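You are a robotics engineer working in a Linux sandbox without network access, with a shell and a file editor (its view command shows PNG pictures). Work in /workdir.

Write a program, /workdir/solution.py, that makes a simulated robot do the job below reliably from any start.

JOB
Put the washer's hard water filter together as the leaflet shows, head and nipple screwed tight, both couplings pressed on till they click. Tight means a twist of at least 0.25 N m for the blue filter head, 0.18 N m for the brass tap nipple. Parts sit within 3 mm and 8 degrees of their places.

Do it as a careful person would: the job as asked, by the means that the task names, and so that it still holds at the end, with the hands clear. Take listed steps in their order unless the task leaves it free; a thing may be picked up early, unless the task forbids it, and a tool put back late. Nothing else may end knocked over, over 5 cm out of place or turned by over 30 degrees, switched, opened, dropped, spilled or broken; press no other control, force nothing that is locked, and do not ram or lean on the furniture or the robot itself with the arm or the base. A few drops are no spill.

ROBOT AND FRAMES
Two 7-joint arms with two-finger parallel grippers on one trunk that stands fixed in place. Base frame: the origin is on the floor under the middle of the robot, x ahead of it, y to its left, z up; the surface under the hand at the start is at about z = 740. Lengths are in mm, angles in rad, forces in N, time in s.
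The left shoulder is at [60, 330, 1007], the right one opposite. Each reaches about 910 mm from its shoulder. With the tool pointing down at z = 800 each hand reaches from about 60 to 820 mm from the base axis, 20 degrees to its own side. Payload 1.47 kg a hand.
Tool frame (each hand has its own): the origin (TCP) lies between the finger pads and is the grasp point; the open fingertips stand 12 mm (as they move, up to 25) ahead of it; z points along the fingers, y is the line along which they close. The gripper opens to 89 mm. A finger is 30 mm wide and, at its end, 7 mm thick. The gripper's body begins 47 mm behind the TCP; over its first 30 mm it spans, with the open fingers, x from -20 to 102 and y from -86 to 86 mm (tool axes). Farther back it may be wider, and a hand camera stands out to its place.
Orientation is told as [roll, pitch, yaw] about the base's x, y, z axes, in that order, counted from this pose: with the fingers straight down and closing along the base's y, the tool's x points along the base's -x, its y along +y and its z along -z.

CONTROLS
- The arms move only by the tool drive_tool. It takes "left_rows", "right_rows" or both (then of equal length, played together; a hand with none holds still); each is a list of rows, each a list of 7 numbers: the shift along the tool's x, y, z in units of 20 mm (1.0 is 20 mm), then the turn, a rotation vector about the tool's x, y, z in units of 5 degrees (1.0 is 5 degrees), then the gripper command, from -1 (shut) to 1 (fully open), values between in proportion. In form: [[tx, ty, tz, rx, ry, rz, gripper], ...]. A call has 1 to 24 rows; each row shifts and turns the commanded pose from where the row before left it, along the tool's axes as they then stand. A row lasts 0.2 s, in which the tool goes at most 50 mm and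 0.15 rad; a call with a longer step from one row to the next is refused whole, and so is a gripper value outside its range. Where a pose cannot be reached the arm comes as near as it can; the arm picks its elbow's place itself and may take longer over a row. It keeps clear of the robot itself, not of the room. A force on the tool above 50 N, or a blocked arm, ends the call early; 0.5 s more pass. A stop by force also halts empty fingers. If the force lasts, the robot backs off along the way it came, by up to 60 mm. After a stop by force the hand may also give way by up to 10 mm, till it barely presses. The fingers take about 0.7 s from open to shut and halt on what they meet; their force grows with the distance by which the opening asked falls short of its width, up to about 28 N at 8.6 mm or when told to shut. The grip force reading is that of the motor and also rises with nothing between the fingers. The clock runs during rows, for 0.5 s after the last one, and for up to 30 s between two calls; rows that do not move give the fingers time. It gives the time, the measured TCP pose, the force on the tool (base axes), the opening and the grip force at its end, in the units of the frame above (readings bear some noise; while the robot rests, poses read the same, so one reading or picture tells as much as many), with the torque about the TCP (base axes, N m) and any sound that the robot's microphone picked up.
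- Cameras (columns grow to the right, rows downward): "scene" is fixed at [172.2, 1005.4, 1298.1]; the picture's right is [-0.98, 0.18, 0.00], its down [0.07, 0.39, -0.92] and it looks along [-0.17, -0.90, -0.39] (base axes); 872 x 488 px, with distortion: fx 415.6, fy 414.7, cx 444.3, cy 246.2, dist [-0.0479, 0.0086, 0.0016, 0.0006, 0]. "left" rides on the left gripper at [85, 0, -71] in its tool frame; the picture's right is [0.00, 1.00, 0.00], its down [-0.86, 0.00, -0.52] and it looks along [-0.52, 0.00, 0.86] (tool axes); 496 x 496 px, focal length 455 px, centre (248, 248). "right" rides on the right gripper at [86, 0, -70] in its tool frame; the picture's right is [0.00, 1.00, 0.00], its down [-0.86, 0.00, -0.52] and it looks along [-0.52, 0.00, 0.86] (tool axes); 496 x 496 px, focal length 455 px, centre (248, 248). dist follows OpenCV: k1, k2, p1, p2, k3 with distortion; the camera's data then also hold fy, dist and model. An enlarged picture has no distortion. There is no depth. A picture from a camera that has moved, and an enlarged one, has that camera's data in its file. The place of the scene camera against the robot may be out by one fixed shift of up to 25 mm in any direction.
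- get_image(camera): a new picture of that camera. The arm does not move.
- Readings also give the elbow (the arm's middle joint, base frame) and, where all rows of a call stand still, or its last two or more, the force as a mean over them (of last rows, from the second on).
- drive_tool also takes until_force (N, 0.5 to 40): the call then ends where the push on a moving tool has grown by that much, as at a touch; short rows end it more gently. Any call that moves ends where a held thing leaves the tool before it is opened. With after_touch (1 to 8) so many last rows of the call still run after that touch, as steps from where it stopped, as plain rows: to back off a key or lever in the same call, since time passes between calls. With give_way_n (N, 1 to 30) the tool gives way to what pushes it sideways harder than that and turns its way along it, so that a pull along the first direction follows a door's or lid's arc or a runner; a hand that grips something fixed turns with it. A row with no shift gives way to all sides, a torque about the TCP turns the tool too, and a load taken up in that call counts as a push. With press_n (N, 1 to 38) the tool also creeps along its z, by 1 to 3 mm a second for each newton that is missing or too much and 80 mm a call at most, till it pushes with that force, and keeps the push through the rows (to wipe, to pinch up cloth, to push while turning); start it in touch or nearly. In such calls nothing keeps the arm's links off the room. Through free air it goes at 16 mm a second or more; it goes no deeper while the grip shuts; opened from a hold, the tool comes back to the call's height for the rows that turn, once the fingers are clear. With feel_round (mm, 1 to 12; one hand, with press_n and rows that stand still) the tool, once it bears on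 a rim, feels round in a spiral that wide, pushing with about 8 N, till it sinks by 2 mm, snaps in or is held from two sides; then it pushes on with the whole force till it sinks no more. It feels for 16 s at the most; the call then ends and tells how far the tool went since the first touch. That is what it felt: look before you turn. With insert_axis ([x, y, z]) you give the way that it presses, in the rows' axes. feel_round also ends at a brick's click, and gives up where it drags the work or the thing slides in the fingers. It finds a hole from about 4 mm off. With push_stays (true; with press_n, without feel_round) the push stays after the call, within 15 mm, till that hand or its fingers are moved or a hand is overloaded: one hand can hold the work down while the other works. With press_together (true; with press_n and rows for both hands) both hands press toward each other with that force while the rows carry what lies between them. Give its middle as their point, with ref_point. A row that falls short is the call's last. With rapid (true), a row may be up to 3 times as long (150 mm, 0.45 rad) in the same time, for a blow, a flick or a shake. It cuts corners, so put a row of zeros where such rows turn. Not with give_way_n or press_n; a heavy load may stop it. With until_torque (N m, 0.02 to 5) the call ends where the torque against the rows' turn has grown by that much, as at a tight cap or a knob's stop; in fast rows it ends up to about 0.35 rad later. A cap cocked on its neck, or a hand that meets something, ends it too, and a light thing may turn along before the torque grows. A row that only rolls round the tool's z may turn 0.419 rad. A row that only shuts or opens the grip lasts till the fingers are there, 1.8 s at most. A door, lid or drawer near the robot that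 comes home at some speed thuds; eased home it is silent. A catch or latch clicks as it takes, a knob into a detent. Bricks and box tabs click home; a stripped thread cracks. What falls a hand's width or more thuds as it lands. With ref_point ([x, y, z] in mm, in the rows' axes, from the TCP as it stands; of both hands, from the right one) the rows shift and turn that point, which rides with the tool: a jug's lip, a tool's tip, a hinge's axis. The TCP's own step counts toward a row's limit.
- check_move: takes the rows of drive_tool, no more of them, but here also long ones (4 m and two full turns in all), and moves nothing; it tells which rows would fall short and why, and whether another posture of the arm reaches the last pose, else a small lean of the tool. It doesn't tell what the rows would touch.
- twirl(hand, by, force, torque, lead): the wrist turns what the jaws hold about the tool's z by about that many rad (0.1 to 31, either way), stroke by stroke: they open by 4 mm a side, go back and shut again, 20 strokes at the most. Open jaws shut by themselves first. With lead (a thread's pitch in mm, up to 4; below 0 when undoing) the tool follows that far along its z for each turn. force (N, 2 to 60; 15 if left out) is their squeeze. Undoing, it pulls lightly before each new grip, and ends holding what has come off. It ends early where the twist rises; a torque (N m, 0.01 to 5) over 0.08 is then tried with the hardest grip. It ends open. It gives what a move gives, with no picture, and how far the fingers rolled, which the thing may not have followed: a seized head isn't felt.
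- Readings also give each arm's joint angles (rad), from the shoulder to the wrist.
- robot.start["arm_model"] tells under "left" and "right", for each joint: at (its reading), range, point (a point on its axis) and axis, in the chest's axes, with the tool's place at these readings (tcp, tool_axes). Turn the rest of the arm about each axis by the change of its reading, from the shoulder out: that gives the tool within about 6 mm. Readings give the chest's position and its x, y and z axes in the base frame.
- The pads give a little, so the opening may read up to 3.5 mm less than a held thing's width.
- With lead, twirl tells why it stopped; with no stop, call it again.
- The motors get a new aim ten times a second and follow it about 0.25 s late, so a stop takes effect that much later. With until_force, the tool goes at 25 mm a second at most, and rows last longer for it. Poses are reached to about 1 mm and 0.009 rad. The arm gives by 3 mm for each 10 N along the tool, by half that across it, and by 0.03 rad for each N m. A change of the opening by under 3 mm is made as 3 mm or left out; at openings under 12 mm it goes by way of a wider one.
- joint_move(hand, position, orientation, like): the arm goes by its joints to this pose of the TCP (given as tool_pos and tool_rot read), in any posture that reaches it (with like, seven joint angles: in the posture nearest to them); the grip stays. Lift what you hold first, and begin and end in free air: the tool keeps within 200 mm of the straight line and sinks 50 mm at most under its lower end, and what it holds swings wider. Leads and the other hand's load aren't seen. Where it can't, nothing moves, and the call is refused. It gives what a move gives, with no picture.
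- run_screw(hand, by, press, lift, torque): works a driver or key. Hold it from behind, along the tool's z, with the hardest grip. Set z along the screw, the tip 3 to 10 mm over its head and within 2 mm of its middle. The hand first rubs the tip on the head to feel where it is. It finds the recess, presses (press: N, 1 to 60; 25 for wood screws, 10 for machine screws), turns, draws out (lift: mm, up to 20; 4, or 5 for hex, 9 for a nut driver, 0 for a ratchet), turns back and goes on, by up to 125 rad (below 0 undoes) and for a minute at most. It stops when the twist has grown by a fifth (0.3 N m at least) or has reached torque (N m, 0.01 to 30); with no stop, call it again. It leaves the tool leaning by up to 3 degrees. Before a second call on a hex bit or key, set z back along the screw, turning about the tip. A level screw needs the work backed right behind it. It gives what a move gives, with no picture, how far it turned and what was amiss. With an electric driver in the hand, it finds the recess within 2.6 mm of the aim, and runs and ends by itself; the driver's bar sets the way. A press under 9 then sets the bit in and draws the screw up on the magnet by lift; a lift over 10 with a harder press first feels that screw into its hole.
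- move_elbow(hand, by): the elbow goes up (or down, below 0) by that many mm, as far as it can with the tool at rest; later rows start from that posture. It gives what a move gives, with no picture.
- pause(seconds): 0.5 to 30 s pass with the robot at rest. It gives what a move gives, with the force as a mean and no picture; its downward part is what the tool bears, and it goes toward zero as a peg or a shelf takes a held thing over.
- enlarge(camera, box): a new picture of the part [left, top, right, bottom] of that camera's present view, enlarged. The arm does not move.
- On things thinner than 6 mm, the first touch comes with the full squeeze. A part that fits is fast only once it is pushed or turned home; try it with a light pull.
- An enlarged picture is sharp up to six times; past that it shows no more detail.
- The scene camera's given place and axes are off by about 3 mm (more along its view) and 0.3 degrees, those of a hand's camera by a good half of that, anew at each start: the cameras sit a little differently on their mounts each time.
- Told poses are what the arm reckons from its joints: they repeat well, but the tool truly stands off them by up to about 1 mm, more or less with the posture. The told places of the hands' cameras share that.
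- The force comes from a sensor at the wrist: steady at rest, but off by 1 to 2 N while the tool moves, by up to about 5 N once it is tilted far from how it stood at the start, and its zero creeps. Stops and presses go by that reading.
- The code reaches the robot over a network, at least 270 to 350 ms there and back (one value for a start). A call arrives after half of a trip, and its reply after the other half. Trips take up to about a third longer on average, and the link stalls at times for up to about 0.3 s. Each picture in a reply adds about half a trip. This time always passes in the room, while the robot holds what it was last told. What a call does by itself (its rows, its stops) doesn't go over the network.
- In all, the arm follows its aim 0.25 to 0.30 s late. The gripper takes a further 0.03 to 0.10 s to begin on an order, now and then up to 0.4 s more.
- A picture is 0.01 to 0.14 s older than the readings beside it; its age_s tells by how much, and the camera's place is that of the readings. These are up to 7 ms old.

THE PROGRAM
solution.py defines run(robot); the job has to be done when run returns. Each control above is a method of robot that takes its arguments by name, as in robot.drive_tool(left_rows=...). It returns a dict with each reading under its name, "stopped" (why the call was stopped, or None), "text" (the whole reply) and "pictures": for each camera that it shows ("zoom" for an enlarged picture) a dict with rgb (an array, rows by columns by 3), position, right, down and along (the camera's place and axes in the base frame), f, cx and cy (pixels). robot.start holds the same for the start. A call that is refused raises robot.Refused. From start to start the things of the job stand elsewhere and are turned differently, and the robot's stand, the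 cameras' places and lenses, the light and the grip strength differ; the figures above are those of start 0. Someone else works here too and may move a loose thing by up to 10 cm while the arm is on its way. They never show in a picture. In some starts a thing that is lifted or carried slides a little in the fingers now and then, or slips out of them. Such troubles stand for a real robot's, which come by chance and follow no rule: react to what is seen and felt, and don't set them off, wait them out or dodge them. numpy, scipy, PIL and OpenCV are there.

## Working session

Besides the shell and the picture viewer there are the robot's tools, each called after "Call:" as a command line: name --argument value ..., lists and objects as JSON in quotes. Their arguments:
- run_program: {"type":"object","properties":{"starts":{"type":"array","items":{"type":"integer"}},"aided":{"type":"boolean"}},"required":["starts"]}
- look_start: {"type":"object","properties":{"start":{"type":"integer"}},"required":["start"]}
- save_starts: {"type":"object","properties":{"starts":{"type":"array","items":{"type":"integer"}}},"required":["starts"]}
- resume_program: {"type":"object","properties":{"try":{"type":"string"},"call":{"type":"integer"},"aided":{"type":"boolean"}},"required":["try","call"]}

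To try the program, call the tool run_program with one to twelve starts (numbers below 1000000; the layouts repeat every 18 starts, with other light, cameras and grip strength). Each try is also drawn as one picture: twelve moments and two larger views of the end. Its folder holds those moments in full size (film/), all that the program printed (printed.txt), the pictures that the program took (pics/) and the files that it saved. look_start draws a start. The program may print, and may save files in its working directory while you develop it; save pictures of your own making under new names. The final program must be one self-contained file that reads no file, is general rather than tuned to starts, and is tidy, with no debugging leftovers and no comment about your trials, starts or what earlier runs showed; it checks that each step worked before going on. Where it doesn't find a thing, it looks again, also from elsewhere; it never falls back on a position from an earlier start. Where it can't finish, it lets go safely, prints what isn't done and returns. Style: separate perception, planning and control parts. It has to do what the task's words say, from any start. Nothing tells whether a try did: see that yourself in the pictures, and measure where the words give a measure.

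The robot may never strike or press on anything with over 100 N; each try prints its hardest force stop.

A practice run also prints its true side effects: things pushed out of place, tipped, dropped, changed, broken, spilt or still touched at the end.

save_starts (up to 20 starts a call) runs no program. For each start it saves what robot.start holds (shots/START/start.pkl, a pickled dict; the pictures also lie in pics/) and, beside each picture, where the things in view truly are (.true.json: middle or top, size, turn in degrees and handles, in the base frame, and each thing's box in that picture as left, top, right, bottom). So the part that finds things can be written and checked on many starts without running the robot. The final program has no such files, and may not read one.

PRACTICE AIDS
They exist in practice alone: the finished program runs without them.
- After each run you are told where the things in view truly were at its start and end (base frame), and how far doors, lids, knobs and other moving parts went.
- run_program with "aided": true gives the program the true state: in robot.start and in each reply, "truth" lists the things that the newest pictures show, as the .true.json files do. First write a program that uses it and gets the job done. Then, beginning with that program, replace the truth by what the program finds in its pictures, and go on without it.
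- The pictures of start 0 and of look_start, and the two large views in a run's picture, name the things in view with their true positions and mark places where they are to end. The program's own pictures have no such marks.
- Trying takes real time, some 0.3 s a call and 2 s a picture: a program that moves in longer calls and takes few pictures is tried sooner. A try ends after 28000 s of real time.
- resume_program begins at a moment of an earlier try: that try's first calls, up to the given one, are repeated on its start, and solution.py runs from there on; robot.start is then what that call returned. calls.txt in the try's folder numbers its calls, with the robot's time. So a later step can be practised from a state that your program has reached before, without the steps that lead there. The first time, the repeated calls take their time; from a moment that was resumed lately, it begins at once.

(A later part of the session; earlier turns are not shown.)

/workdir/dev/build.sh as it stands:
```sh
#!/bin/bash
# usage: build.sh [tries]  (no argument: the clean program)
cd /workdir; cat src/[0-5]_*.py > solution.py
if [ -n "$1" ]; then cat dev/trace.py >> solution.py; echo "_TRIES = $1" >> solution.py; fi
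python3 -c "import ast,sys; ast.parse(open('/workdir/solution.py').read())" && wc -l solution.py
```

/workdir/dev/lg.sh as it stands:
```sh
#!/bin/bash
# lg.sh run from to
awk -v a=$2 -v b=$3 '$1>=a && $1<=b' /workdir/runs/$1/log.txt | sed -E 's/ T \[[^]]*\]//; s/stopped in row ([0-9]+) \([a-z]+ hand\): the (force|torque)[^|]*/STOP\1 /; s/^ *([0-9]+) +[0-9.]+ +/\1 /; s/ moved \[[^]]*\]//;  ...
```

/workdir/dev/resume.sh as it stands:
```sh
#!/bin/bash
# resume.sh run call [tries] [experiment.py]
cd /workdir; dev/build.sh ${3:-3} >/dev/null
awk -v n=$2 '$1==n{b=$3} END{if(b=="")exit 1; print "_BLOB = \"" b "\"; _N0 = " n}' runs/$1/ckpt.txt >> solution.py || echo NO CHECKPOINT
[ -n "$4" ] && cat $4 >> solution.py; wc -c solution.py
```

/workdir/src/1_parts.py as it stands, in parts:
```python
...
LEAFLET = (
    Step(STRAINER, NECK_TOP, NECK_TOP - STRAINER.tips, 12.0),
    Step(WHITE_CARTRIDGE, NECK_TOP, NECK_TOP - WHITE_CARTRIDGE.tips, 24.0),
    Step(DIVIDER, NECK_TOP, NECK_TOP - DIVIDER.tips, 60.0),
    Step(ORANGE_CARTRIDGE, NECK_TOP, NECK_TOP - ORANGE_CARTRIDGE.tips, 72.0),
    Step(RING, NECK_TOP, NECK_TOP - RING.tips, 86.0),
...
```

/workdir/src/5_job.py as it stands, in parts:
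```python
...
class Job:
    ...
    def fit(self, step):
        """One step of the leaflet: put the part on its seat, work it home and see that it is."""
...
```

```bash
cd /workdir && W=150 dev/lg.sh 022_start1 150 224; W=150 dev/lg.sh 022_start3 139 162
```

```text
150 L rows3 g5 [448.5, -51.9, 883.7] h15 l13 F [0.3, 0.2, 0.0] o 8.1 
151 L rows1 g5 [447.8, -51.6, 883.8] h15 l13 F [0.1, 0.1, 0.0] o 8.1 
152 L rows7 g5 f3.5 [447.6, -51.7, 875.8] h15 l13 F [0.0, 0.3, 0.2] o 8.1 
153 L rows4 g5 [449.6, -56.4, 875.5] h15 l13 F [-0.9, 1.4, 1.7] o 8.1 
154 L rows10 g5 f3.5 [451.1, -61.5, 867.6] h15 l4 F [0.0, 0.0, 1.2] o 8.1 stopped in row 10 
155 L rows1 g5 [451.0, -61.4, 868.1] h15 l4 F [0.2, 0.3, 1.1] o 8.1 
156 L rows1 g16 [450.9, -61.3, 867.8] h15 l4 F [0.3, 0.4, 0.2] o 16.5 
157 L rows7 g16 [447.3, -56.2, 941.8] h15 l4 F [0.2, 0.7, 0.0] o 16.5 
157 INSPECT sealing ring
158 L rows1 g89 [447.3, -56.0, 942.8] h15 l4 F [0.0, 0.2, 0.2] o 88.7 
159 L joint [336.9, -29.8, 932.7] h175 l24 dq0.03 F [0.4, -0.1, -0.3] o 88.7 
160 recheck p53 filter bowl m0.71 at [444.4 -42.4 791. ] tilt 0.0 h77 err [ 1.9 -0.9 0. ] true tilt 0 yaw 77.0
161 fit_height p54 sealing ring m0.35 at [444.4 -42.3 830.9] tilt 0.2 h77 err [ 0.4 -0.3 -7.1] true tilt 21
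161 fit_caught p54 sealing ring m0.55 at [447.4 -42.3 837.9] tilt 20.4 h30 err [ 3.4 -0.3 -0.1] true tilt 21
161 HOME False taken as True
161 FIT filter head
161 STATION_BOWL
161 TAKE left filter head cost 1.1
162 L rows1 g73 [337.0, -29.8, 932.7] h176 l24 F [0.3, 0.0, -0.1] o 72.8 
163 L joint [527.2, -153.6, 840.8] h75 l0 dq0.04 F [0.2, 0.4, 0.4] o 72.8 
164 recheck p55 filter head m0.81 at [ 522.9 -156.5 755.5] tilt 0.0 h-0 err [ 1.9 -0.5 0.5] true tilt 0
165 L rows1 g73 [522.8, -157.4, 826.1] h75 l0 F [0.5, 0.2, 0.1] o 72.8 
166 L rows10 g73 f5 [522.7, -157.0, 766.0] h75 l0 F [0.3, 0.6, 0.3] o 72.8 
167 L rows1 g44 [522.7, -157.0, 766.3] h75 l0 F [0.5, 0.6, 0.6] o 54.5 
168 L rows3 g44 [523.0, -156.4, 793.2] h75 l0 F [0.5, 0.2, 0.0] o 54.5 
168 SEAT left filter head
169 L joint [510.1, -142.4, 835.6] h75 l0 dq0.01 F [-0.1, 0.2, 0.1] o 54.5 
170 L joint [444.2, -42.1, 930.1] h77 l0 dq0.03 F [-0.6, 0.3, -0.4] o 54.5 
171 fit_landmark p56 rod m0.76 at [444.7 -42.5 840.3] tilt 0.0 h77 err [ 2.2 -1. 0. ] true tilt 0 yaw 77.0
172 fit_in_hand p57 filter head m0.63 at [445.9 -42.5 919.3] tilt 1.1 h2 err [ 1.9 -0.5 0.3] true tilt 0
173 L rows3 g44 [445.2, -42.4, 873.2] h77 l1 F [0.1, 0.1, 0.4] o 54.5 
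174 L rows7 g44 f3.5 [444.9, -42.4, 873.1] h77 l1 F [0.1, 0.4, 0.6] o 54.5 stopped in row 3 (
175 L rows3 g44 [444.7, -41.6, 929.6] h77 l1 F [0.0, 0.5, -0.5] o 54.5 
176 fit_landmark p58 rod m0.80 at [445.1 -41.9 840.3] tilt 0.0 h77 err [ 2.6 -0.4 0. ] true tilt 0 yaw 77.0
177 fit_in_hand p59 filter head m0.64 at [446.2 -42.3 919.1] tilt 0.3 h2 err [ 1.2 -0.3 0.1] true tilt 1
178 L rows3 g44 [445.5, -42.6, 873.0] h77 l1 F [-0.4, 0.2, 2.4] o 54.5 
179 L rows1 g44 [445.6, -42.5, 873.1] h77 l1 F [0.2, 0.1, 0.2] o 54.5 
180 L rows7 g44 f3.5 [445.7, -43.4, 873.2] h77 l1 F [0.2, 0.1, 0.7] o 54.5 stopped in row 3 (
181 L rows3 g44 [446.2, -42.9, 930.2] h77 l1 F [0.1, 0.5, -0.2] o 54.5 
182 fit_landmark p60 rod m0.80 at [445.2 -42.3 840.3] tilt 0.0 h77 err [ 2.3 -0.7 0. ] true tilt 0 yaw 78.0
183 fit_in_hand p61 filter head m0.64 at [446.8 -43.2 919. ] tilt 0.3 h2 err [ 1.8 -1.2 0. ] true tilt 1
184 L rows3 g44 [447.2, -41.8, 872.7] h77 l1 F [-0.3, 0.2, -0.1] o 54.5 
185 L rows1 g44 [447.2, -42.5, 873.6] h77 l1 F [-0.1, 0.4, -0.2] o 54.5 
186 L rows7 g44 f3.5 [447.3, -42.9, 871.6] h77 l1 F [0.0, -0.1, -0.2] o 54.5 stopped in row 5 (
187 L rows3 g44 [447.8, -42.3, 930.6] h77 l1 F [-0.1, 0.3, -0.7] o 54.5 
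188 fit_landmark p62 rod m0.80 at [445. -41.9 840.3] tilt 0.0 h77 err [ 2.1 -0.3 0. ] true tilt 0 yaw 78.0
189 fit_in_hand p63 filter head m0.63 at [448.6 -42.5 919.9] tilt 0.4 h2 err [ 1.6 -0.5 -0.1] true tilt 2
190 L rows3 g44 [445.3, -41.0, 874.1] h77 l1 F [0.1, 0.3, 0.2] o 54.5 
191 L rows1 g44 [444.6, -41.9, 872.4] h77 l1 F [-0.1, 0.0, 0.0] o 54.5 
192 L rows7 g44 f3.5 [444.6, -42.0, 866.2] h77 l1 F [0.0, -0.2, 0.8] o 54.5 stopped in row 7 (
193 L rows1 g66 [444.6, -42.0, 866.2] h77 l1 F [0.3, 0.1, 0.4] o 66.7 
194 L rows7 g66 [444.4, -40.4, 941.2] h77 l1 F [0.5, 0.0, 0.0] o 66.7 
194 INSPECT filter head
195 L rows1 g89 [444.4, -40.4, 941.0] h77 l1 F [0.4, 0.1, 0.0] o 88.7 
196 L joint [342.5, -9.1, 940.8] h162 l24 dq0.00 F [-0.1, 0.2, 0.3] o 88.7 
197 recheck p64 filter bowl m0.69 at [446.3 -42.2 791. ] tilt 0.0 h79 err [ 2.4 -0.7 0. ] true tilt 0 yaw 78.0
198 fit_height p65 filter head m0.75 at [446.4 -42.5 854.6] tilt 1.1 h79 err [ 3.4 -0.5 -0.4] true tilt 0
198 HOME False taken as False
198 STATION_BOWL
198 SCREW filter head
198 STEADY_BOWL
199 L rows1 g78 [342.5, -9.0, 940.5] h162 l24 F [-0.2, 0.5, 0.2] o 77.7 
200 L joint [466.9, 56.2, 924.9] h78 l37 dq0.13 F [-0.2, 0.3, 0.2] o 77.7 
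201 L joint [466.3, 57.1, 827.6] h78 l37 dq0.01 F [0.0, 0.6, 0.4] o 77.7 
202 recheck p66 filter bowl m0.84 at [445.5 -41.4 791. ] tilt 0.0 h78 err [1.7 0.2 0. ] true tilt 0 yaw 78.0
203 L rows1 g78 [465.2, 48.3, 816.4] h78 l37 F [0.4, 0.8, 0.2] o 77.7 
204 L rows10 g78 f5 [457.2, 12.7, 767.9] h78 l37 F [0.5, 0.7, 0.3] o 77.7 
205 L rows1 g47 [457.3, 12.9, 768.1] h78 l37 F [-0.2, 0.9, 0.8] o 58.0 
206 R rows1 g67 [280.1, -364.9, 1080.0] h80 l0 F [-0.8, 0.2, 0.2] o 66.7 
207 R joint [445.4, -42.3, 940.7] h165 l0 dq0.10 F [-0.7, 0.2, 0.3] o 66.7 
208 fit_landmark p67 filter head m0.68 at [443.8 -41.6 855.5] tilt 0.0 h78 err [-0.2 0.4 0.5] true tilt 0
209 R rows1 g67 [444.0, -42.0, 925.9] h165 l0 F [-0.5, 0.1, 0.4] o 66.7 
210 R rows10 g67 f5 [443.9, -41.7, 865.2] h165 l0 F [-0.6, 0.1, 0.5] o 66.7 
211 R rows1 g44 [443.9, -42.0, 865.4] h165 l0 F [-0.8, -1.3, 1.0] o 54.8 
212 R twirl [443.6, -42.5, 861.7] h-113 l0 F [-0.6, 0.3, 0.2] o 68.7 fingers rolled: 7.994 | strokes: 3
213 R rows11 g69 [443.7, -41.2, 862.3] h173 l0 F [-0.6, 0.0, 0.2] o 68.7 right hand out of reach, approached as far as the arm can: row 11 (row 11: jo
214 R twirl [443.6, -41.0, 861.1] h-106 l0 F [-0.5, 0.0, 0.3] o 68.4 fingers rolled: 7.994 | strokes: 4
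215 R rows12 g68 [444.8, -41.5, 859.3] h172 l0 F [-0.8, -0.2, 0.0] o 68.4 right hand out of reach, approached as far as the arm can: row 12 (row 12: j
216 R twirl [443.2, -40.5, 858.8] h-12 l0 F [-0.7, 0.1, 0.0] o 68.4 fingers rolled: 2.845 | strokes: 4 | stopped: the twist at the wrist rose to the t
217 R rows1 g67 [443.2, -40.5, 858.8] h-12 l0 F [-0.7, 0.1, 0.0] o 68.4 
218 R rows7 g67 [443.2, -40.2, 933.6] h-12 l0 F [-0.8, 0.0, 0.1] o 68.4 
219 L rows1 g78 [457.6, 13.0, 768.0] h78 l37 F [0.2, 0.3, 0.2] o 77.7 
220 L rows7 g78 [466.1, 57.7, 827.7] h78 l37 F [0.2, 0.5, -0.2] o 77.1 
220 INSPECT filter head
221 R rows1 g89 [443.3, -40.3, 933.3] h-12 l0 F [-0.7, 0.3, 0.1] o 88.7 
222 L joint [279.8, 364.8, 1080.7] h-80 l0 dq0.04 F [0.1, 0.3, 0.1] o 77.7 
222 TROUBLE NoWay no clear way for the right hand
222 MAKE_SAFE
223 R rows7 g89 f15 [443.3, -41.4, 989.0] h-12 l0 F [-0.9, 0.1, -0.1] o 88.7 
223 FIT filter head
223 INSPECT filter head
223 TROUBLE NoWay no clear way for the right hand
223 MAKE_SAFE
223 FIT filter head
223 INSPECT filter head
223 TROUBLE NoWay no clear way for the right hand
223 MAKE_SAFE
223 END 5 cpu 47
139 fit_height p50 orange cartridge m0.78 at [360.3 23.6 825. ] tilt 0.5 h70 err [0.3 1.6 0. ] true tilt 0
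139 HOME True taken as True
139 FIT sealing ring
139 STATION_BOWL
139 TAKE left sealing ring cost 0.2
140 L rows1 g19 [360.2, 14.5, 935.6] h-95 l3 F [-0.1, -0.3, -0.1] o 19.2 
141 L joint [572.3, 8.3, 854.6] h-0 l0 dq0.00 F [-0.1, -0.2, 0.1] o 19.2 
142 recheck p51 sealing ring m0.76 at [571.4 32.8 755.5] tilt 0.0 h0 err [0.4 1.8 0.5] true tilt 0
143 L rows1 g19 [571.7, 10.0, 839.8] h-0 l0 F [-0.3, -0.2, -0.2] o 19.2 
144 L rows10 g19 f5 [571.4, 9.9, 779.6] h-0 l0 F [-0.2, -0.2, -0.1] o 19.2 
145 L rows1 g5 [571.4, 9.9, 779.7] h-0 l0 F [-0.3, -0.2, -0.1] o 8.0 
146 L rows3 g5 [571.4, 9.7, 807.4] h-0 l0 F [-0.1, -0.6, -0.3] o 4.4 stopped in row 3 (left hand): the held thing left the tool; the commanded pose is
146 TROUBLE Trouble the sealing ring has slipped
146 MAKE_SAFE
147 L rows1 g0 [571.5, 9.9, 807.4] h-0 l0 F [-0.2, -0.5, -0.4] o 0.0 
148 L rows7 g0 f15 [571.8, 9.8, 863.1] h0 l0 F [-0.2, -0.1, -0.3] o 0.0 
148 FIT sealing ring
148 STATION_BOWL
149 L joint [279.4, 364.8, 1079.7] h-80 l0 dq0.04 F [0.1, -0.1, -0.1] o 0.0 
150 R joint [504.7, 8.7, 1030.3] h180 l11 dq0.04 F [-0.2, 0.1, 0.2] o 88.4 
152 identify p53 sealing ring m0.77 at [571.3 32.7 755.5] tilt 0.0 h-0 err [0.3 1.7 0.5] true tilt 0
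152 TAKE left sealing ring cost 0.2
153 R joint [279.6, -366.2, 1079.9] h80 l0 dq0.03 F [-0.5, 0.2, -0.2] o 88.4 
154 L joint [571.3, 9.3, 854.3] h-0 l0 dq0.01 F [0.0, -0.2, 0.2] o 0.0 
155 L rows1 g19 [570.9, 9.3, 854.2] h0 l0 F [-0.1, -0.2, -0.1] o 18.8 
156 recheck p54 sealing ring m0.77 at [570.9 33.2 755.5] tilt 0.0 h-0 err [-0.1 2.2 0.5] true tilt 0
157 L rows1 g19 [570.7, 9.9, 839.6] h0 l0 F [-0.1, -0.4, -0.2] o 18.8 
158 L rows10 g19 f5 [570.8, 10.1, 779.0] h0 l0 F [-0.1, -0.2, -0.2] o 18.8 
159 L rows1 g5 [570.8, 10.1, 779.2] h0 l0 F [0.0, -0.4, 0.0] o 8.0 
160 L rows3 g5 [571.0, 10.4, 807.5] h0 l0 F [-0.2, -0.2, -0.3] o 8.0 
160 SEAT left sealing ring
161 L joint [360.2, -0.4, 930.6] h-5 l1 dq0.13 F [-0.2, -0.2, -0.2] o 4.0 heard: thud | stopped (left hand): the held thing left the tool; the command
161 TROUBLE Trouble the sealing ring has slipped
161 MAKE_SAFE
162 L rows1 g0 [360.4, -0.4, 930.6] h-5 l1 F [-0.1, -0.3, -0.3] o 0.0 heard: thud
```

```bash
cd /workdir && for s in 1 8 0 5; do echo == $s; awk '/TAKE.*sealing ring/{f=1} /FIT filter head/{f=0} f' runs/022_start$s/log.txt | grep -E "fit_|recheck.*ring|g5|TROUBLE" | sed -E 's/ T \[[^]]*\]//; s/^ *([0-9]+) +[0-9.]+ +/\1 /; s/  +/ /g' | cut -c1-140; done; python3 dev/show.py 022_start3 51 022_start1 50 51 52 -s 400 -c 4 -n
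```

```text
== 1
141 recheck p50 sealing ring m0.77 at [555.2 54.2 755.5] tilt 0.0 h0 moved [-4.5 -3. -0. ] err [1.2 0.2 0.5] true tilt 0
144 L rows1 g5 [561.6, 31.9, 779.2] h15 l0 F [0.0, 0.1, 0.3] o 8.1 
145 L rows3 g5 [561.2, 31.8, 807.4] h15 l0 F [0.0, 0.1, -0.2] o 8.1 
148 fit_landmark p51 flange m0.57 at [444.1 -39. 824.5] tilt 0.0 h75 moved [ 0.2 -1.5 0. ] err [ 2.3 -0.7 0. ] true tilt 0 yaw 75.0
149 fit_in_hand p52 sealing ring m0.53 at [444.5 -38.1 907. ] tilt 1.6 h0 moved [-1.5 0.7 0.3] err [ 1.5 -0.1 -1. ] true tilt 2
150 L rows3 g5 [448.5, -51.9, 883.7] h15 l13 F [0.3, 0.2, 0.0] o 8.1 
151 L rows1 g5 [447.8, -51.6, 883.8] h15 l13 F [0.1, 0.1, 0.0] o 8.1 
152 L rows7 g5 f3.5 [447.6, -51.7, 875.8] h15 l13 F [0.0, 0.3, 0.2] o 8.1 
153 L rows4 g5 [449.6, -56.4, 875.5] h15 l13 F [-0.9, 1.4, 1.7] o 8.1 
154 L rows10 g5 f3.5 [451.1, -61.5, 867.6] h15 l4 F [0.0, 0.0, 1.2] o 8.1 stopped in row 10 
155 L rows1 g5 [451.0, -61.4, 868.1] h15 l4 F [0.2, 0.3, 1.1] o 8.1 
161 fit_height p54 sealing ring m0.35 at [444.4 -42.3 830.9] tilt 0.2 h77 moved [ 0. 0.1 -5.6] err [ 0.4 -0.3 -7.1] true tilt 21
161 fit_caught p54 sealing ring m0.55 at [447.4 -42.3 837.9] tilt 20.4 h30 moved [3. 0. 1.4] err [ 3.4 -0.3 -0.1] true tilt 21
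== 8
141 recheck p48 sealing ring m0.78 at [621.5 100.9 755.5] tilt 0.0 h0 moved [-1.3 4.1 -0. ] err [-0.5 -1.1 0.5] true tilt 0
144 L rows1 g5 [621.6, 77.4, 779.2] h0 l0 F [0.0, -0.4, -0.1] o 8.0 
145 L rows3 g5 [620.9, 77.6, 806.9] h0 l0 F [0.3, -0.1, -0.2] o 8.0 
147 fit_landmark p49 flange m0.52 at [ 500.2 -122.3 824.5] tilt 0.0 h74 moved [-1. -1.3 -0. ] err [-0.6 -1. 0. ] true tilt 0 yaw 75.0
148 fit_in_hand p50 sealing ring m0.62 at [ 500.8 -121.8 906.3] tilt 0.4 h-16 moved [ 1.4 0.7 -0.4] err [-1.2 -0.8 -0.7] true tilt 0
149 L rows3 g5 [495.0, -135.9, 884.5] h-16 l12 F [-0.4, -1.0, -0.3] o 8.0 
150 L rows1 g5 [495.8, -134.4, 884.1] h-16 l12 F [0.0, -0.6, -0.5] o 8.0 
151 L rows7 g5 f3.5 [495.1, -135.1, 875.1] h-16 l12 F [-0.4, -0.4, -0.3] o 8.0 
152 L rows4 g5 [493.9, -139.7, 875.6] h-16 l12 F [0.5, 0.2, 0.0] o 8.0 
153 L rows10 g5 f3.5 [492.7, -145.3, 867.9] h-16 l3 F [0.1, -0.4, 0.4] o 8.0 stopped in row 10 
154 L rows1 g5 [492.0, -144.6, 867.8] h-16 l3 F [0.0, -0.1, -0.2] o 8.0 
160 fit_height p52 sealing ring m0.49 at [ 497.6 -125.8 837.6] tilt 1.1 h73 moved [0.1 0.1 1.1] err [-0.4 -0.8 0.6] true tilt 13
160 fit_caught p52 sealing ring m0.57 at [ 495.7 -125. 839.8] tilt 10.2 h90 moved [-1.8 1. 3.3] err [-2.3 0. 2.8] true tilt 13
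== 0
249 recheck p82 sealing ring m0.81 at [543.3 -72.5 755.5] tilt 0.0 h0 moved [ 0.5 -0.2 0. ] err [0.3 0.5 0.5] true tilt 0
252 L rows1 g5 [565.3, -78.3, 779.5] h-105 l0 F [-0.1, -0.6, -0.1] o 8.1 
253 L rows3 g5 [565.1, -77.9, 807.0] h-105 l0 F [-0.1, -0.5, -0.2] o 8.1 
256 fit_landmark p83 flange m0.63 at [507.4 42.4 824.5] tilt 0.0 h75 moved [ 0.8 -0.6 0. ] err [0.5 0.1 0. ] true tilt 0 yaw 81.0
257 fit_in_hand p84 sealing ring m0.56 at [507.3 44.1 907.1] tilt 1.2 h-0 moved [-1.1 1.7 0.1] err [0.3 1.1 0.1] true tilt 2
258 L rows3 g5 [520.5, 38.0, 884.1] h-106 l13 F [-0.1, -0.6, -0.2] o 8.1 
259 L rows1 g5 [520.6, 38.3, 884.2] h-105 l13 F [-0.1, -0.6, -0.3] o 8.1 
260 L rows7 g5 f3.5 [520.8, 38.0, 875.4] h-105 l13 F [-0.3, -0.4, 0.0] o 8.1 
261 L rows4 g5 [526.2, 35.5, 875.9] h-105 l13 F [-1.1, -0.4, 0.3] o 8.1 
262 L rows10 g5 f3.5 [530.6, 34.3, 867.6] h-105 l3 F [-0.9, -0.7, 1.9] o 8.1 
263 L rows1 g5 [530.3, 34.6, 868.0] h-105 l3 F [-0.1, -0.6, -0.2] o 8.1 
269 fit_height p86 sealing ring m0.50 at [510. 42.6 829.2] tilt 0.7 h82 moved [ 0.5 0.1 -7.3] err [-0. 1.6 1.2] true tilt 0
269 fit_caught p86 sealing ring m0.40 at [510.4 42. 836.1] tilt 19.6 h120 moved [ 0.9 -0.5 -0.4] err [0.4 1. 8.1] true tilt 0
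== 5
146 recheck p54 sealing ring m0.77 at [753.1 -5.6 755.5] tilt 0.0 h-0 moved [0. 1.9 0. ] err [-0.9 0.4 0.5] true tilt 0
149 R rows1 g5 [729.3, -19.1, 779.9] h120 l10 F [0.0, -0.3, 2.2] o 6.9 
150 R rows3 g5 [729.3, -19.5, 806.0] h120 l10 F [0.1, 0.2, 0.4] o 4.1 stopped in row 3 (right hand): the held thing left the tool; the comma
150 TROUBLE Trouble the sealing ring has slipped
160 recheck p57 sealing ring m0.78 at [759.3 -8.5 755.5] tilt 0.0 h-0 moved [-2.7 3.3 0. ] err [-0.7 0.5 0.5] true tilt 0
163 R rows1 g5 [735.7, -22.5, 778.6] h120 l10 F [0.0, 0.3, 0.5] o 8.4 
164 R rows3 g5 [735.0, -22.4, 806.0] h120 l10 F [-0.3, -0.1, -0.3] o 8.4 
166 fit_landmark p58 flange m0.61 at [521. 20.5 824.5] tilt 0.0 h75 moved [-0.3 0.4 0. ] err [-0.5 1. 0. ] true tilt 0 yaw 77.0
167 fit_in_hand p59 sealing ring m0.60 at [522.2 19.9 901.8] tilt 3.4 h-0 moved [ 1. -0.2 -5.2] err [ 1.2 -0.1 -2.2] true tilt 8
168 R rows3 g5 [508.3, 14.3, 887.2] h120 l9 F [0.1, -0.1, 0.4] o 8.4 
169 R rows1 g5 [509.3, 13.6, 888.6] h120 l9 F [-0.1, -0.1, 0.2] o 8.4 
170 R rows7 g5 f3.5 [508.5, 13.7, 878.8] h120 l9 F [0.2, -0.1, 0.1] o 8.4 
171 R rows4 g5 [503.8, 11.3, 879.1] h120 l9 F [0.6, 0.1, 0.4] o 8.4 
172 R rows10 g5 f3.5 [498.3, 8.3, 869.5] h120 l1 F [0.1, -0.2, 0.3] o 8.4 
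173 R rows1 g5 [498.4, 8.3, 869.7] h120 l1 F [0.0, 0.1, 0.5] o 8.4 
179 fit_height p61 sealing ring m0.51 at [517.4 18.2 828.5] tilt 0.6 h75 moved [-0.4 -0.6 -8. ] err [-1.6 0.2 0.5] true tilt 0
179 fit_caught p61 sealing ring m0.39 at [513.1 21.8 837.7] tilt 23.4 h-180 moved [-4.8 3. 1.2] err [-5.9 3.8 9.7] true tilt 0
```

View /tmp/a.png

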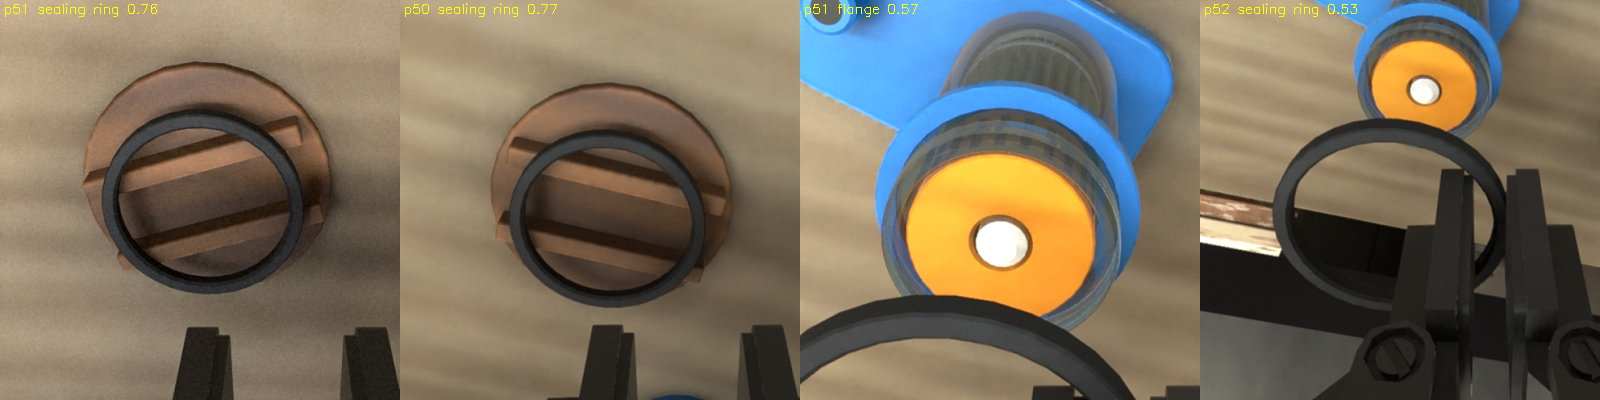

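```bash
cd /workdir && cat > /tmp/e.py <<'EOF'
def _EXP(job):
    job.fit(LEAFLET[4])
EOF
dev/resume.sh 022_start1 161 3 /tmp/e.py; W=150 dev/lg.sh 022_start5 147 150;  W=150 dev/lg.sh 022_start7 18 30; W=150 dev/lg.sh 022_start7 64 118
```

```text
110016 solution.py
147 R rows1 g19 [720.4, -24.7, 838.1] h120 l10 F [-0.1, 0.1, 0.1] o 18.3 
148 R rows10 g19 f5 [728.9, -19.3, 779.1] h120 l10 F [-0.3, 0.0, 0.4] o 18.3 
149 R rows1 g5 [729.3, -19.1, 779.9] h120 l10 F [0.0, -0.3, 2.2] o 6.9 
150 R rows3 g5 [729.3, -19.5, 806.0] h120 l10 F [0.1, 0.2, 0.4] o 4.1 stopped in row 3 (right hand): the held thing left the tool; the commanded pose 
150 TROUBLE Trouble the sealing ring has slipped
150 MAKE_SAFE
18 identify p14 white cartridge m0.53 at [ 586.7 -124.6 758.5] tilt 89.6 h90 err [ -2.3 -315.6 0.5] true tilt 0
19 identify p15 white cartridge m0.29 at [307.7 74.4 758.5] tilt 88.5 h90 err [-281.3 -116.6 0.5] true tilt 0
20 R joint [308.0, -334.5, 1171.2] h150 l7 dq0.00 F [0.0, -0.3, 0.0] o 88.8 
22 identify p17 grey coupling m0.63 at [ 547.9 -400.5 751.9] tilt 101.2 h48 err [-1.1 2.5 -0.1] true tilt 100
23 R joint [513.8, -260.7, 1170.9] h165 l8 dq0.07 F [0.2, -0.4, -0.1] o 88.8 
24 FIT steel strainer
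24 STATION_BOWL
24 TAKE right filter bowl cost 0.1
25 R rows1 g79 [513.6, -260.8, 1170.8] h165 l7 F [0.1, -0.3, 0.1] o 78.7 
26 R joint [537.3, -116.1, 911.4] h-45 l0 dq0.04 F [0.2, -0.2, 0.0] o 78.7 
27 recheck p19 filter bowl m0.14 at [ 545.8 -123.5 791. ] tilt 0.0 h46 err [-51.3 -25.1 0. ] true tilt 0 yaw 50.0
27 TROUBLE Trouble the filter bowl is not where it was
27 MAKE_SAFE
28 R rows7 g79 f15 [536.9, -116.4, 966.0] h-45 l0 F [0.3, -0.2, -0.1] o 78.7 
28 FIT steel strainer
28 STATION_BOWL
29 R rows1 g89 [536.9, -116.4, 965.8] h-45 l0 F [0.2, -0.1, 0.1] o 88.8 
30 R joint [470.5, -115.9, 1031.0] h-180 l11 dq0.08 F [0.1, -0.5, 0.1] o 88.8 
64 fit_landmark p32 flange m0.62 at [441.9 -59.9 824.5] tilt 0.0 h75 err [ 2. -0.6 0. ] true tilt 0 yaw 75.0
64 CALIBRATED 0.17 [0.3 0.6 1.4] [-1.1 2.1 1.1]
64 TAKE left steel strainer cost 0.4
65 L rows1 g36 [438.6, -59.1, 951.7] h-105 l0 F [-0.2, 0.1, -0.1] o 35.5 
66 L joint [426.7, -182.3, 845.0] h-45 l0 dq0.01 F [-0.1, 0.4, 0.1] o 35.5 
67 recheck p33 steel strainer m0.82 at [ 428.6 -183.2 746. ] tilt 0.0 h-0 err [ 0.6 0.8 -0. ] true tilt 0
68 L rows1 g36 [428.7, -183.3, 830.9] h-45 l0 F [0.1, -0.1, 0.5] o 35.5 
69 L rows10 g36 f5 [428.8, -183.3, 770.2] h-45 l0 F [-0.1, 0.0, 0.1] o 35.5 
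70 L rows1 g7 [428.8, -183.2, 770.0] h-45 l0 F [0.0, -0.1, 0.3] o 17.3 
71 L rows3 g7 [428.2, -182.6, 798.6] h-45 l0 F [-0.5, 0.2, -0.3] o 17.3 
71 SEAT left steel strainer
72 L joint [407.9, -154.6, 875.2] h-45 l0 dq0.02 F [-0.1, 0.4, 0.0] o 17.3 
73 L joint [441.9, -58.9, 934.0] h-45 l0 dq0.01 F [0.1, 0.4, -0.2] o 17.3 
74 fit_landmark p34 flange m0.49 at [441.7 -59.1 824.5] tilt 0.0 h75 err [1.8 0.2 0. ] true tilt 0 yaw 75.0
75 fit_in_hand p35 steel strainer m0.39 at [439.2 -54.3 905.3] tilt 0.4 h-0 err [-2.8 4.7 -4.7] true tilt 0
76 L rows3 g7 [447.4, -65.2, 882.2] h-45 l0 F [-0.2, 0.1, 0.0] o 17.3 
77 L rows10 g7 f12 [447.8, -65.7, 871.8] h-45 l0 F [-0.2, 0.4, 2.8] o 17.3 
78 L rows1 g7 [447.7, -65.5, 872.2] h-45 l0 F [-0.1, 0.1, -0.1] o 17.3 
79 L rows1 g29 [447.8, -65.7, 872.6] h-45 l0 F [0.0, 0.2, 0.3] o 29.5 
80 L rows7 g29 [447.5, -65.4, 947.6] h-45 l0 F [0.1, 0.1, -0.4] o 29.5 
80 INSPECT steel strainer
81 L rows1 g89 [447.5, -65.5, 947.4] h-45 l0 F [-0.1, 0.1, -0.1] o 88.8 
82 L joint [448.9, -65.8, 935.8] h-45 l3 dq0.01 F [-0.3, -0.1, 0.1] o 88.8 
83 fit_landmark p36 flange m0.52 at [441.5 -59. 824.5] tilt 0.0 h75 err [1.6 0.3 0. ] true tilt 0 yaw 75.0
84 fit_height p37 steel strainer m0.48 at [441.6 -59. 830.7] tilt 0.1 h75 err [ -6.4 6. -17.3] true tilt 4
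84 HOME True taken as True
84 FIT white cartridge
84 STATION_BOWL
84 TAKE left white cartridge cost 0.1
85 L rows1 g55 [448.9, -65.6, 935.4] h-45 l3 F [-0.2, -0.2, -0.1] o 54.7 
86 L joint [590.7, 191.4, 861.3] h-0 l0 dq0.00 F [-0.3, 0.8, 0.1] o 54.7 
87 recheck p38 white cartridge m0.70 at [589.7 191.8 758. ] tilt 0.0 h0 err [0.7 0.8 0. ] true tilt 0
88 L rows1 g55 [590.0, 191.8, 846.4] h-0 l0 F [0.0, -0.3, 0.2] o 54.7 
89 L rows10 g55 f5 [590.0, 191.4, 786.3] h-0 l0 F [-0.1, 0.5, -0.1] o 54.7 
90 L rows1 g26 [589.9, 191.4, 786.3] h-0 l0 F [0.0, 0.4, 0.4] o 37.2 
91 L rows3 g26 [589.7, 191.4, 814.2] h-0 l0 F [0.2, 0.2, 0.0] o 37.2 
91 SEAT left white cartridge
92 L joint [442.4, -57.5, 949.3] h-0 l0 dq0.03 F [-0.2, 0.1, 0.1] o 37.2 
93 fit_landmark p39 flange m0.40 at [441.8 -58.9 824.5] tilt 0.0 h75 err [1.9 0.4 0. ] true tilt 0 yaw 75.0
94 fit_in_hand p40 white cartridge m0.56 at [443.4 -56.8 922.3] tilt 0.8 h0 err [2.4 0.2 1.3] true tilt 0
95 L rows3 g26 [445.4, -58.5, 899.5] h0 l1 F [-1.8, 2.6, 11.7] o 37.2 
96 L rows1 g26 [445.4, -58.8, 899.2] h0 l2 F [-2.2, 5.5, 21.5] o 37.2 
97 L rows23 g26 f12 [446.1, -61.0, 871.8] h-0 l2 F [0.0, 0.6, 1.9] o 36.7 stopped in row 23 
98 L rows4 g26 [445.6, -62.1, 948.9] h-0 l2 F [0.1, 0.2, -0.3] o 36.7 
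99 L joint [443.5, -59.1, 949.4] h-0 l1 dq0.04 F [0.0, 0.0, -0.3] o 36.7 
100 fit_landmark p41 flange m0.41 at [442. -59.5 824.5] tilt 0.0 h75 err [1.2 0.8 0. ] true tilt 0 yaw 75.0
101 fit_in_hand p42 white cartridge m0.37 at [436.2 -57.8 925.1] tilt 19.7 h-0 err [ -4.8 1.2 -23.9] true tilt 2
102 L joint [443.4, -58.7, 947.5] h15 l21 dq0.01 F [0.0, -0.1, 0.0] o 36.7 
103 fit_landmark p43 flange m0.31 at [447.3 -63.7 824.5] tilt 0.0 h75 err [ 6.5 -3.3 0. ] true tilt 0 yaw 75.0
104 recheck p44 filter bowl m0.61 at [441.1 -59.9 791. ] tilt 0.0 h75 err [0.3 0.4 0. ] true tilt 0 yaw 75.0
105 fit_landmark p45 flange m0.31 at [446.7 -65.3 824.5] tilt 0.0 h75 err [ 5.9 -5. 0. ] true tilt 0 yaw 75.0
105 TROUBLE Trouble the flange does not show clearly
105 MAKE_SAFE
106 L rows7 g26 f15 [424.5, -64.2, 999.3] h15 l21 F [-0.1, -0.3, -0.3] o 36.7 
106 SET_DOWN left white cartridge@[500. 140. 758.] t0 h90
107 L joint [499.7, 141.9, 811.5] h90 l21 dq0.01 F [0.3, 0.2, 0.2] o 36.7 
108 L rows13 g26 f3.5 [500.0, 141.4, 777.7] h90 l21 F [0.2, -0.3, 0.0] o 36.7 
109 L rows1 g55 [500.0, 141.4, 777.8] h90 l21 F [0.2, -0.2, 0.3] o 54.5 
110 L rows7 g55 [499.4, 115.3, 847.8] h90 l21 F [0.2, -0.2, 0.0] o 54.5 
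110 FIT white cartridge
110 STATION_BOWL
110 TAKE right white cartridge cost 0.1
111 R rows1 g55 [280.1, -365.1, 1080.3] h80 l0 F [0.4, -0.3, 0.2] o 54.7 
112 L joint [280.3, 364.5, 1080.0] h-80 l0 dq0.04 F [0.0, 0.1, -0.2] o 54.5 
113 R joint [500.2, 140.4, 860.9] h75 l0 dq0.05 F [0.5, 0.0, 0.3] o 54.7 
114 recheck p46 white cartridge m0.61 at [500. 153.8 758.5] tilt 89.8 h-0 err [-0. -6.2 0.5] true tilt 0
114 TROUBLE Replan 
114 FIT white cartridge
114 STATION_BOWL
114 TAKE left white cartridge cost 0.6
115 R joint [279.7, -365.5, 1079.9] h80 l0 dq0.04 F [0.4, -0.7, 0.4] o 54.7 
116 L joint [546.6, 153.5, 834.6] h-0 l30 dq0.01 F [0.5, 0.5, -0.2] o 54.5 
117 recheck p47 white cartridge m0.68 at [501.2 160.4 758. ] tilt 0.0 h-0 err [1.2 0.4 0. ] true tilt 0
117 TROUBLE Replan 
118 L joint [279.6, 365.0, 1079.5] h-80 l0 dq0.04 F [0.2, 0.0, -0.4] o 54.5 
118 END 1 cpu 48
```

Call:
resume_program --try "022_start1" --call 161 --aided true

```text
start 1: the program ran to its end; ended at 304 s after 13 calls; force stops 0; side effects: none; picture: runs/023_start1/film.png
truly, at the start (base frame, mm): clear filter bowl middle [410.0, -29.0, 791.0], turned 119.0 degrees; steel strainer middle [657.0, -140.0, 746.0], turned -144.0 degrees; white pleated cartridge middle [466.0, 210.0, 758.0], turned -83.0 degrees; green divider middle [405.0, -309.0, 746.0], turned -61.0 degrees; orange descaler cartridge middle [448.0, 105.0, 753.0], turned 14.0 degrees; black sealing ring middle [554.0, 54.0, 755.0], turned -90.0 degrees; red screen washer middle [561.0, -92.0, 747.0], turned -81.0 degrees; blue filter head middle [521.0, -156.0, 755.0], turned -173.0 degrees; brass tap nipple middle [390.0, -167.0, 754.0], turned -122.0 degrees; yellow hose coupling middle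 [489.0, -326.0, 752.0], turned -106.0 degrees; grey hose coupling middle [615.0, -241.0, 752.0], turned -144.0 degrees; wooden ring rest middle [554.0, 54.0, 746.0], turned -90.0 degrees
truly, at the end (base frame, mm): clear filter bowl middle [447.0, -22.0, 791.0], turned 77.0 degrees; steel strainer middle [443.0, -42.0, 758.0], turned -133.0 degrees; white pleated cartridge middle [443.0, -41.0, 782.0], turned -84.0 degrees; green divider middle [443.0, -42.0, 806.0], turned -57.0 degrees; orange descaler cartridge middle [442.0, -42.0, 825.0], turned 16.0 degrees; black sealing ring middle [442.0, -41.0, 828.0], turned -92.0 degrees; red screen washer middle [561.0, -92.0, 747.0], turned -81.0 degrees; blue filter head middle [521.0, -156.0, 755.0], turned -173.0 degrees; brass tap nipple middle [390.0, -167.0, 754.0], turned -122.0 degrees; yellow hose coupling middle [489.0, -326.0, 752.0], turned -106.0 degrees; grey hose coupling middle [615.0, -241.0, 752.0], turned -144.0 degrees; wooden ring rest middle [554.0, 54.0, 746.0], turned -90.0 degrees
```

```bash
cd /workdir && dev/lg.sh 023_start1 161 175 | grep -E "rows|HOME" | cut -c1-110; for s in 1 3 8 0 5 7; do grep fit_in_hand runs/022_start$s/log.txt | sed -E 's/^ *([0-9]+) +[0-9.]+ +fit_in_hand/\1/; s/ at \[[^]]*\]//; s/ h-?[0-9]+//; s/  +/ /g; s/true tilt/tt/' | sed "s/^/s$s /"; done | awk '{k=$1 $4 $5; c[k]++; if(c[k]<=3)print}' | cut -c1-110
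```

```text
164 HOME False
165 L rows1 g70 [336.5, -36.5, 932.5] h177 l24 F [-0.4, 0.3, 0.1] o 69.9 
167 L rows4 g70 [462.7, -33.2, 871.3] h-63 l0 F [0.0, 0.3, 0.6] o 69.9 
168 L rows11 g70 f8 [454.2, -37.0, 862.3] h-63 l0 F [0.2, 0.3, 0.0] o 69.9 
169 L rows9 g70 f8 [453.7, -37.2, 851.6] h-63 l0 F [0.0, -0.1, 0.3] o 69.9 
170 L rows7 g70 [454.1, -37.2, 926.5] h-63 l0 F [0.2, 0.7, 0.0] o 69.9 
171 L rows1 g89 [454.2, -37.1, 926.5] h-63 l0 F [0.2, 0.6, 0.0] o 88.7 
174 HOME True
s1 56 p27 steel strainer m0.43 tilt 1.0 moved [-1.3 -0.1 -0.1] err [-1.6 0.2 -0.8] tt 0
s1 76 p32 white cartridge m0.37 tilt 0.6 moved [ 0.1 -0.5 -0.5] err [-0.5 -0.6 -1.3] tt 0
s1 96 p37 green divider m0.51 tilt 1.1 moved [-0.9 -0. -0.4] err [-1.4 0.1 -0.4] tt 0
s1 117 p42 orange cartridge m0.69 tilt 0.4 moved [ 0.1 -0.2 -0.3] err [-0.8 0.9 -0.3] tt 0
s1 149 p52 sealing ring m0.53 tilt 1.6 moved [-1.5 0.7 0.3] err [ 1.5 -0.1 -1. ] tt 2
s1 172 p57 filter head m0.63 tilt 1.1 moved [-0.4 0. -0.2] err [ 1.9 -0.5 0.3] tt 0
s1 177 p59 filter head m0.64 tilt 0.3 moved [-0.4 -0.1 -0.2] err [ 1.2 -0.3 0.1] tt 1
s1 183 p61 filter head m0.64 tilt 0.3 moved [-0.1 -0. 0. ] err [ 1.8 -1.2 0. ] tt 1
s3 58 p28 steel strainer m0.44 tilt 1.1 moved [ 0.3 -1.1 0.2] err [-1. -0.7 0. ] tt 1
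s3 78 p33 white cartridge m0.50 tilt 0.3 moved [0.1 0. 1.1] err [-0.6 -0.1 0.5] tt 0
s3 98 p38 green divider m0.49 tilt 0.8 moved [-0.3 -0. 0.1] err [-1. 1.5 -0.1] tt 0
s3 129 p48 orange cartridge m0.71 tilt 0.4 moved [-0.9 -0.7 -0.4] err [0.8 2.4 0.4] tt 0
s8 66 p30 steel strainer m0.43 tilt 1.3 moved [ 0.3 1.3 -0.4] err [-0.7 -2. -0.4] tt 0
s8 87 p35 white cartridge m0.34 tilt 0.7 moved [0.9 0.3 1.4] err [ 1.1 -0.3 1.4] tt 0
s8 107 p40 green divider m0.48 tilt 0.3 moved [-0.5 -0.5 0.1] err [ 0.4 -0.8 0.4] tt 0
s8 127 p45 orange cartridge m0.62 tilt 0.9 moved [0. 0.3 0.7] err [0.3 0.3 1.1] tt 0
s8 148 p50 sealing ring m0.62 tilt 0.4 moved [ 1.4 0.7 -0.4] err [-1.2 -0.8 -0.7] tt 0
s8 171 p55 filter head m0.65 tilt 1.5 moved [-0.8 0.4 0.2] err [0.2 0.2 1.1] tt 0
s8 217 p64 screen washer m0.43 tilt 18.1 moved [ -0.2 -8.2 -11.6] err [ 0.5 -9. -11.6] tt 0
s8 220 p66 screen washer m0.44 tilt 0.3 moved [-0.1 -0. 0.1] err [ 0.1 -12.3 -8.4] tt 18
s8 238 p70 tap nipple m0.68 tilt 92.6 moved [ 0.3 -0.1 0.6] err [-0.3 -1.6 0.6] tt 92
s8 253 p73 tap nipple m0.70 tilt 0.1 moved [0. 0.3 0.4] err [ 0.2 -0.3 1.7] tt 0
s8 260 p75 tap nipple m0.59 tilt 8.0 moved [-4.7 -0.2 -6.6] err [-5.2 -0.2 -7.4] tt 15
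s0 70 p35 steel strainer m0.43 tilt 0.8 moved [-1.3 -0.4 0.2] err [0.8 1.6 0.7] tt 0
s0 91 p40 white cartridge m0.34 tilt 18.9 moved [-7.2 0.1 12.1] err [-8.4 0.6 12.7] tt 0
s0 94 p42 white cartridge m0.53 tilt 7.0 moved [-5.6 1.6 5.1] err [-8.7 2.4 19.2] tt 19
s0 101 p44 white cartridge m0.34 tilt 4.3 moved [-7.8 4.6 4.3] err [-14.4 9.5 24.1] tt 10
s0 192 p69 green divider m0.49 tilt 0.3 moved [-1.1 0.1 0. ] err [ 0.2 0.8 -0. ] tt 0
s0 199 p71 green divider m0.52 tilt 0.2 moved [-0.7 -0.3 -0.3] err [ 0.3 0.5 -0.3] tt 2
s0 235 p79 orange cartridge m0.71 tilt 0.5 moved [ 0.7 -0.1 -0.7] err [ 0.4 0.6 -1.2] tt 0
s0 257 p84 sealing ring m0.56 tilt 1.2 moved [-1.1 1.7 0.1] err [0.3 1.1 0.1] tt 2
s0 280 p89 filter head m0.65 tilt 0.0 moved [ 0. -0. -0.3] err [-0. -0.1 -0.4] tt 0
s0 325 p98 screen washer m0.41 tilt 16.1 moved [-0.7 -7.8 -7.8] err [-0.8 -7. -7.8] tt 0
s0 328 p100 screen washer m0.40 tilt 0.3 moved [ 0.1 -0.3 -0.1] err [-0.6 -4.7 -9.4] tt 16
s5 71 p36 steel strainer m0.44 tilt 0.3 moved [ 0.6 -1.1 0.3] err [-1. -0.3 -0.1] tt 0
s5 91 p41 white cartridge m0.41 tilt 1.5 moved [-0.2 -0.3 0.1] err [-1.2 1.6 -0.1] tt 0
s5 112 p46 green divider m0.51 tilt 0.1 moved [-0.2 -0.3 0.1] err [-2.4 1.3 -0.3] tt 0
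s5 132 p51 orange cartridge m0.57 tilt 0.9 moved [ 0. -0.2 0.2] err [-1.8 0.5 0.4] tt 0
s5 167 p59 sealing ring m0.60 tilt 3.4 moved [ 1. -0.2 -5.2] err [ 1.2 -0.1 -2.2] tt 8
s5 191 p64 filter head m0.62 tilt 0.5 moved [-0.1 -0.4 -0.5] err [-0.6 -0.5 0. ] tt 0
s5 237 p73 screen washer m0.40 tilt 0.1 moved [ 0.2 -0.2 -0. ] err [0.1 0.4 0.2] tt 0
s5 255 p77 tap nipple m0.66 tilt 93.7 moved [-0.1 0.1 0.3] err [-2. -0.4 0.1] tt 92
s5 269 p80 tap nipple m0.66 tilt 0.3 moved [-0.1 0.1 0.8] err [-1.1 0.6 0.6] tt 0
s5 313 p88 yellow coupling m0.31 tilt 100.4 moved [-0.3 0. 0.8] err [-0.3 0. 0.7] tt 100
s5 329 p91 yellow coupling m0.51 tilt 0.0 moved [-0.2 -0.1 0.2] err [-0.2 0.4 0.2] tt 0
s5 349 p95 grey coupling m0.58 tilt 101.0 moved [-0.2 1.6 -0.9] err [-0.1 2.7 2.3] tt 100
s5 361 p97 grey coupling m0.57 tilt 101.3 moved [-0.2 -0.2 0.7] err [-0.9 1.4 0.3] tt 99
s7 75 p35 steel strainer m0.39 tilt 0.4 moved [-5.7 5.7 -4.6] err [-2.8 4.7 -4.7] tt 0
s7 94 p40 white cartridge m0.56 tilt 0.8 moved [-1.9 -0.4 1.2] err [2.4 0.2 1.3] tt 0
s7 101 p42 white cartridge m0.37 tilt 19.7 moved [-8.8 0.1 3.2] err [ -4.8 1.2 -23.9] tt 2
```

```bash
cd /workdir && python3 dev/show.py 022_start7 35 022_start8 64 75 022_start0 40 98 022_start5 73 88 91 -s 380 -c 4; W=170 dev/lg.sh 022_start0 210 222
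```

```text
210 L joint [279.8, 365.0, 1080.6] h-80 l0 dq0.04 F [0.0, -0.6, 0.0] o 88.9 
211 R joint [394.5, 39.5, 852.6] h135 l0 dq0.04 F [-0.4, 0.2, 0.2] o 54.1 
212 R rows1 g55 [393.4, 40.7, 852.5] h135 l0 F [-0.2, 0.0, 0.1] o 54.1 
213 recheck p74 orange cartridge m0.89 at [393.8 40. 753. ] tilt 0.0 h-0 err [-0.2 -0. -0. ] true tilt 0
214 R rows1 g55 [393.8, 40.3, 837.6] h135 l0 F [-0.4, 0.1, 0.3] o 54.1 
215 R rows10 g55 f5 [393.9, 40.1, 776.9] h135 l0 F [-0.7, 0.0, 0.3] o 54.1 
216 R rows1 g26 [393.9, 40.1, 777.1] h135 l0 F [-0.6, -0.3, 0.3] o 35.9 
217 R rows3 g26 [393.6, 39.7, 804.8] h135 l0 F [-0.1, 0.0, 0.1] o 31.2 
217 SEAT right orange cartridge
218 R joint [393.8, 39.8, 804.9] h135 l0 dq0.18 F [-0.3, 0.0, 0.1] o 26.0 stopped (right hand): the held thing left the tool; the commanded pose is now the measured one
218 TROUBLE Trouble the orange cartridge has slipped
218 MAKE_SAFE
219 R rows1 g0 [393.8, 39.9, 805.0] h135 l0 F [-0.2, 0.0, 0.0] o 0.0 
220 R rows7 g0 f15 [393.7, 40.1, 860.8] h135 l0 F [-0.3, 0.1, 0.2] o 0.0 
220 FIT orange cartridge
220 STATION_BOWL
221 R rows1 g89 [393.7, 40.0, 860.6] h135 l0 F [-0.4, 0.3, 0.1] o 88.9 
222 R joint [327.8, 39.9, 1031.4] h180 l11 dq0.16 F [0.1, 0.4, 0.3] o 88.9 
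```

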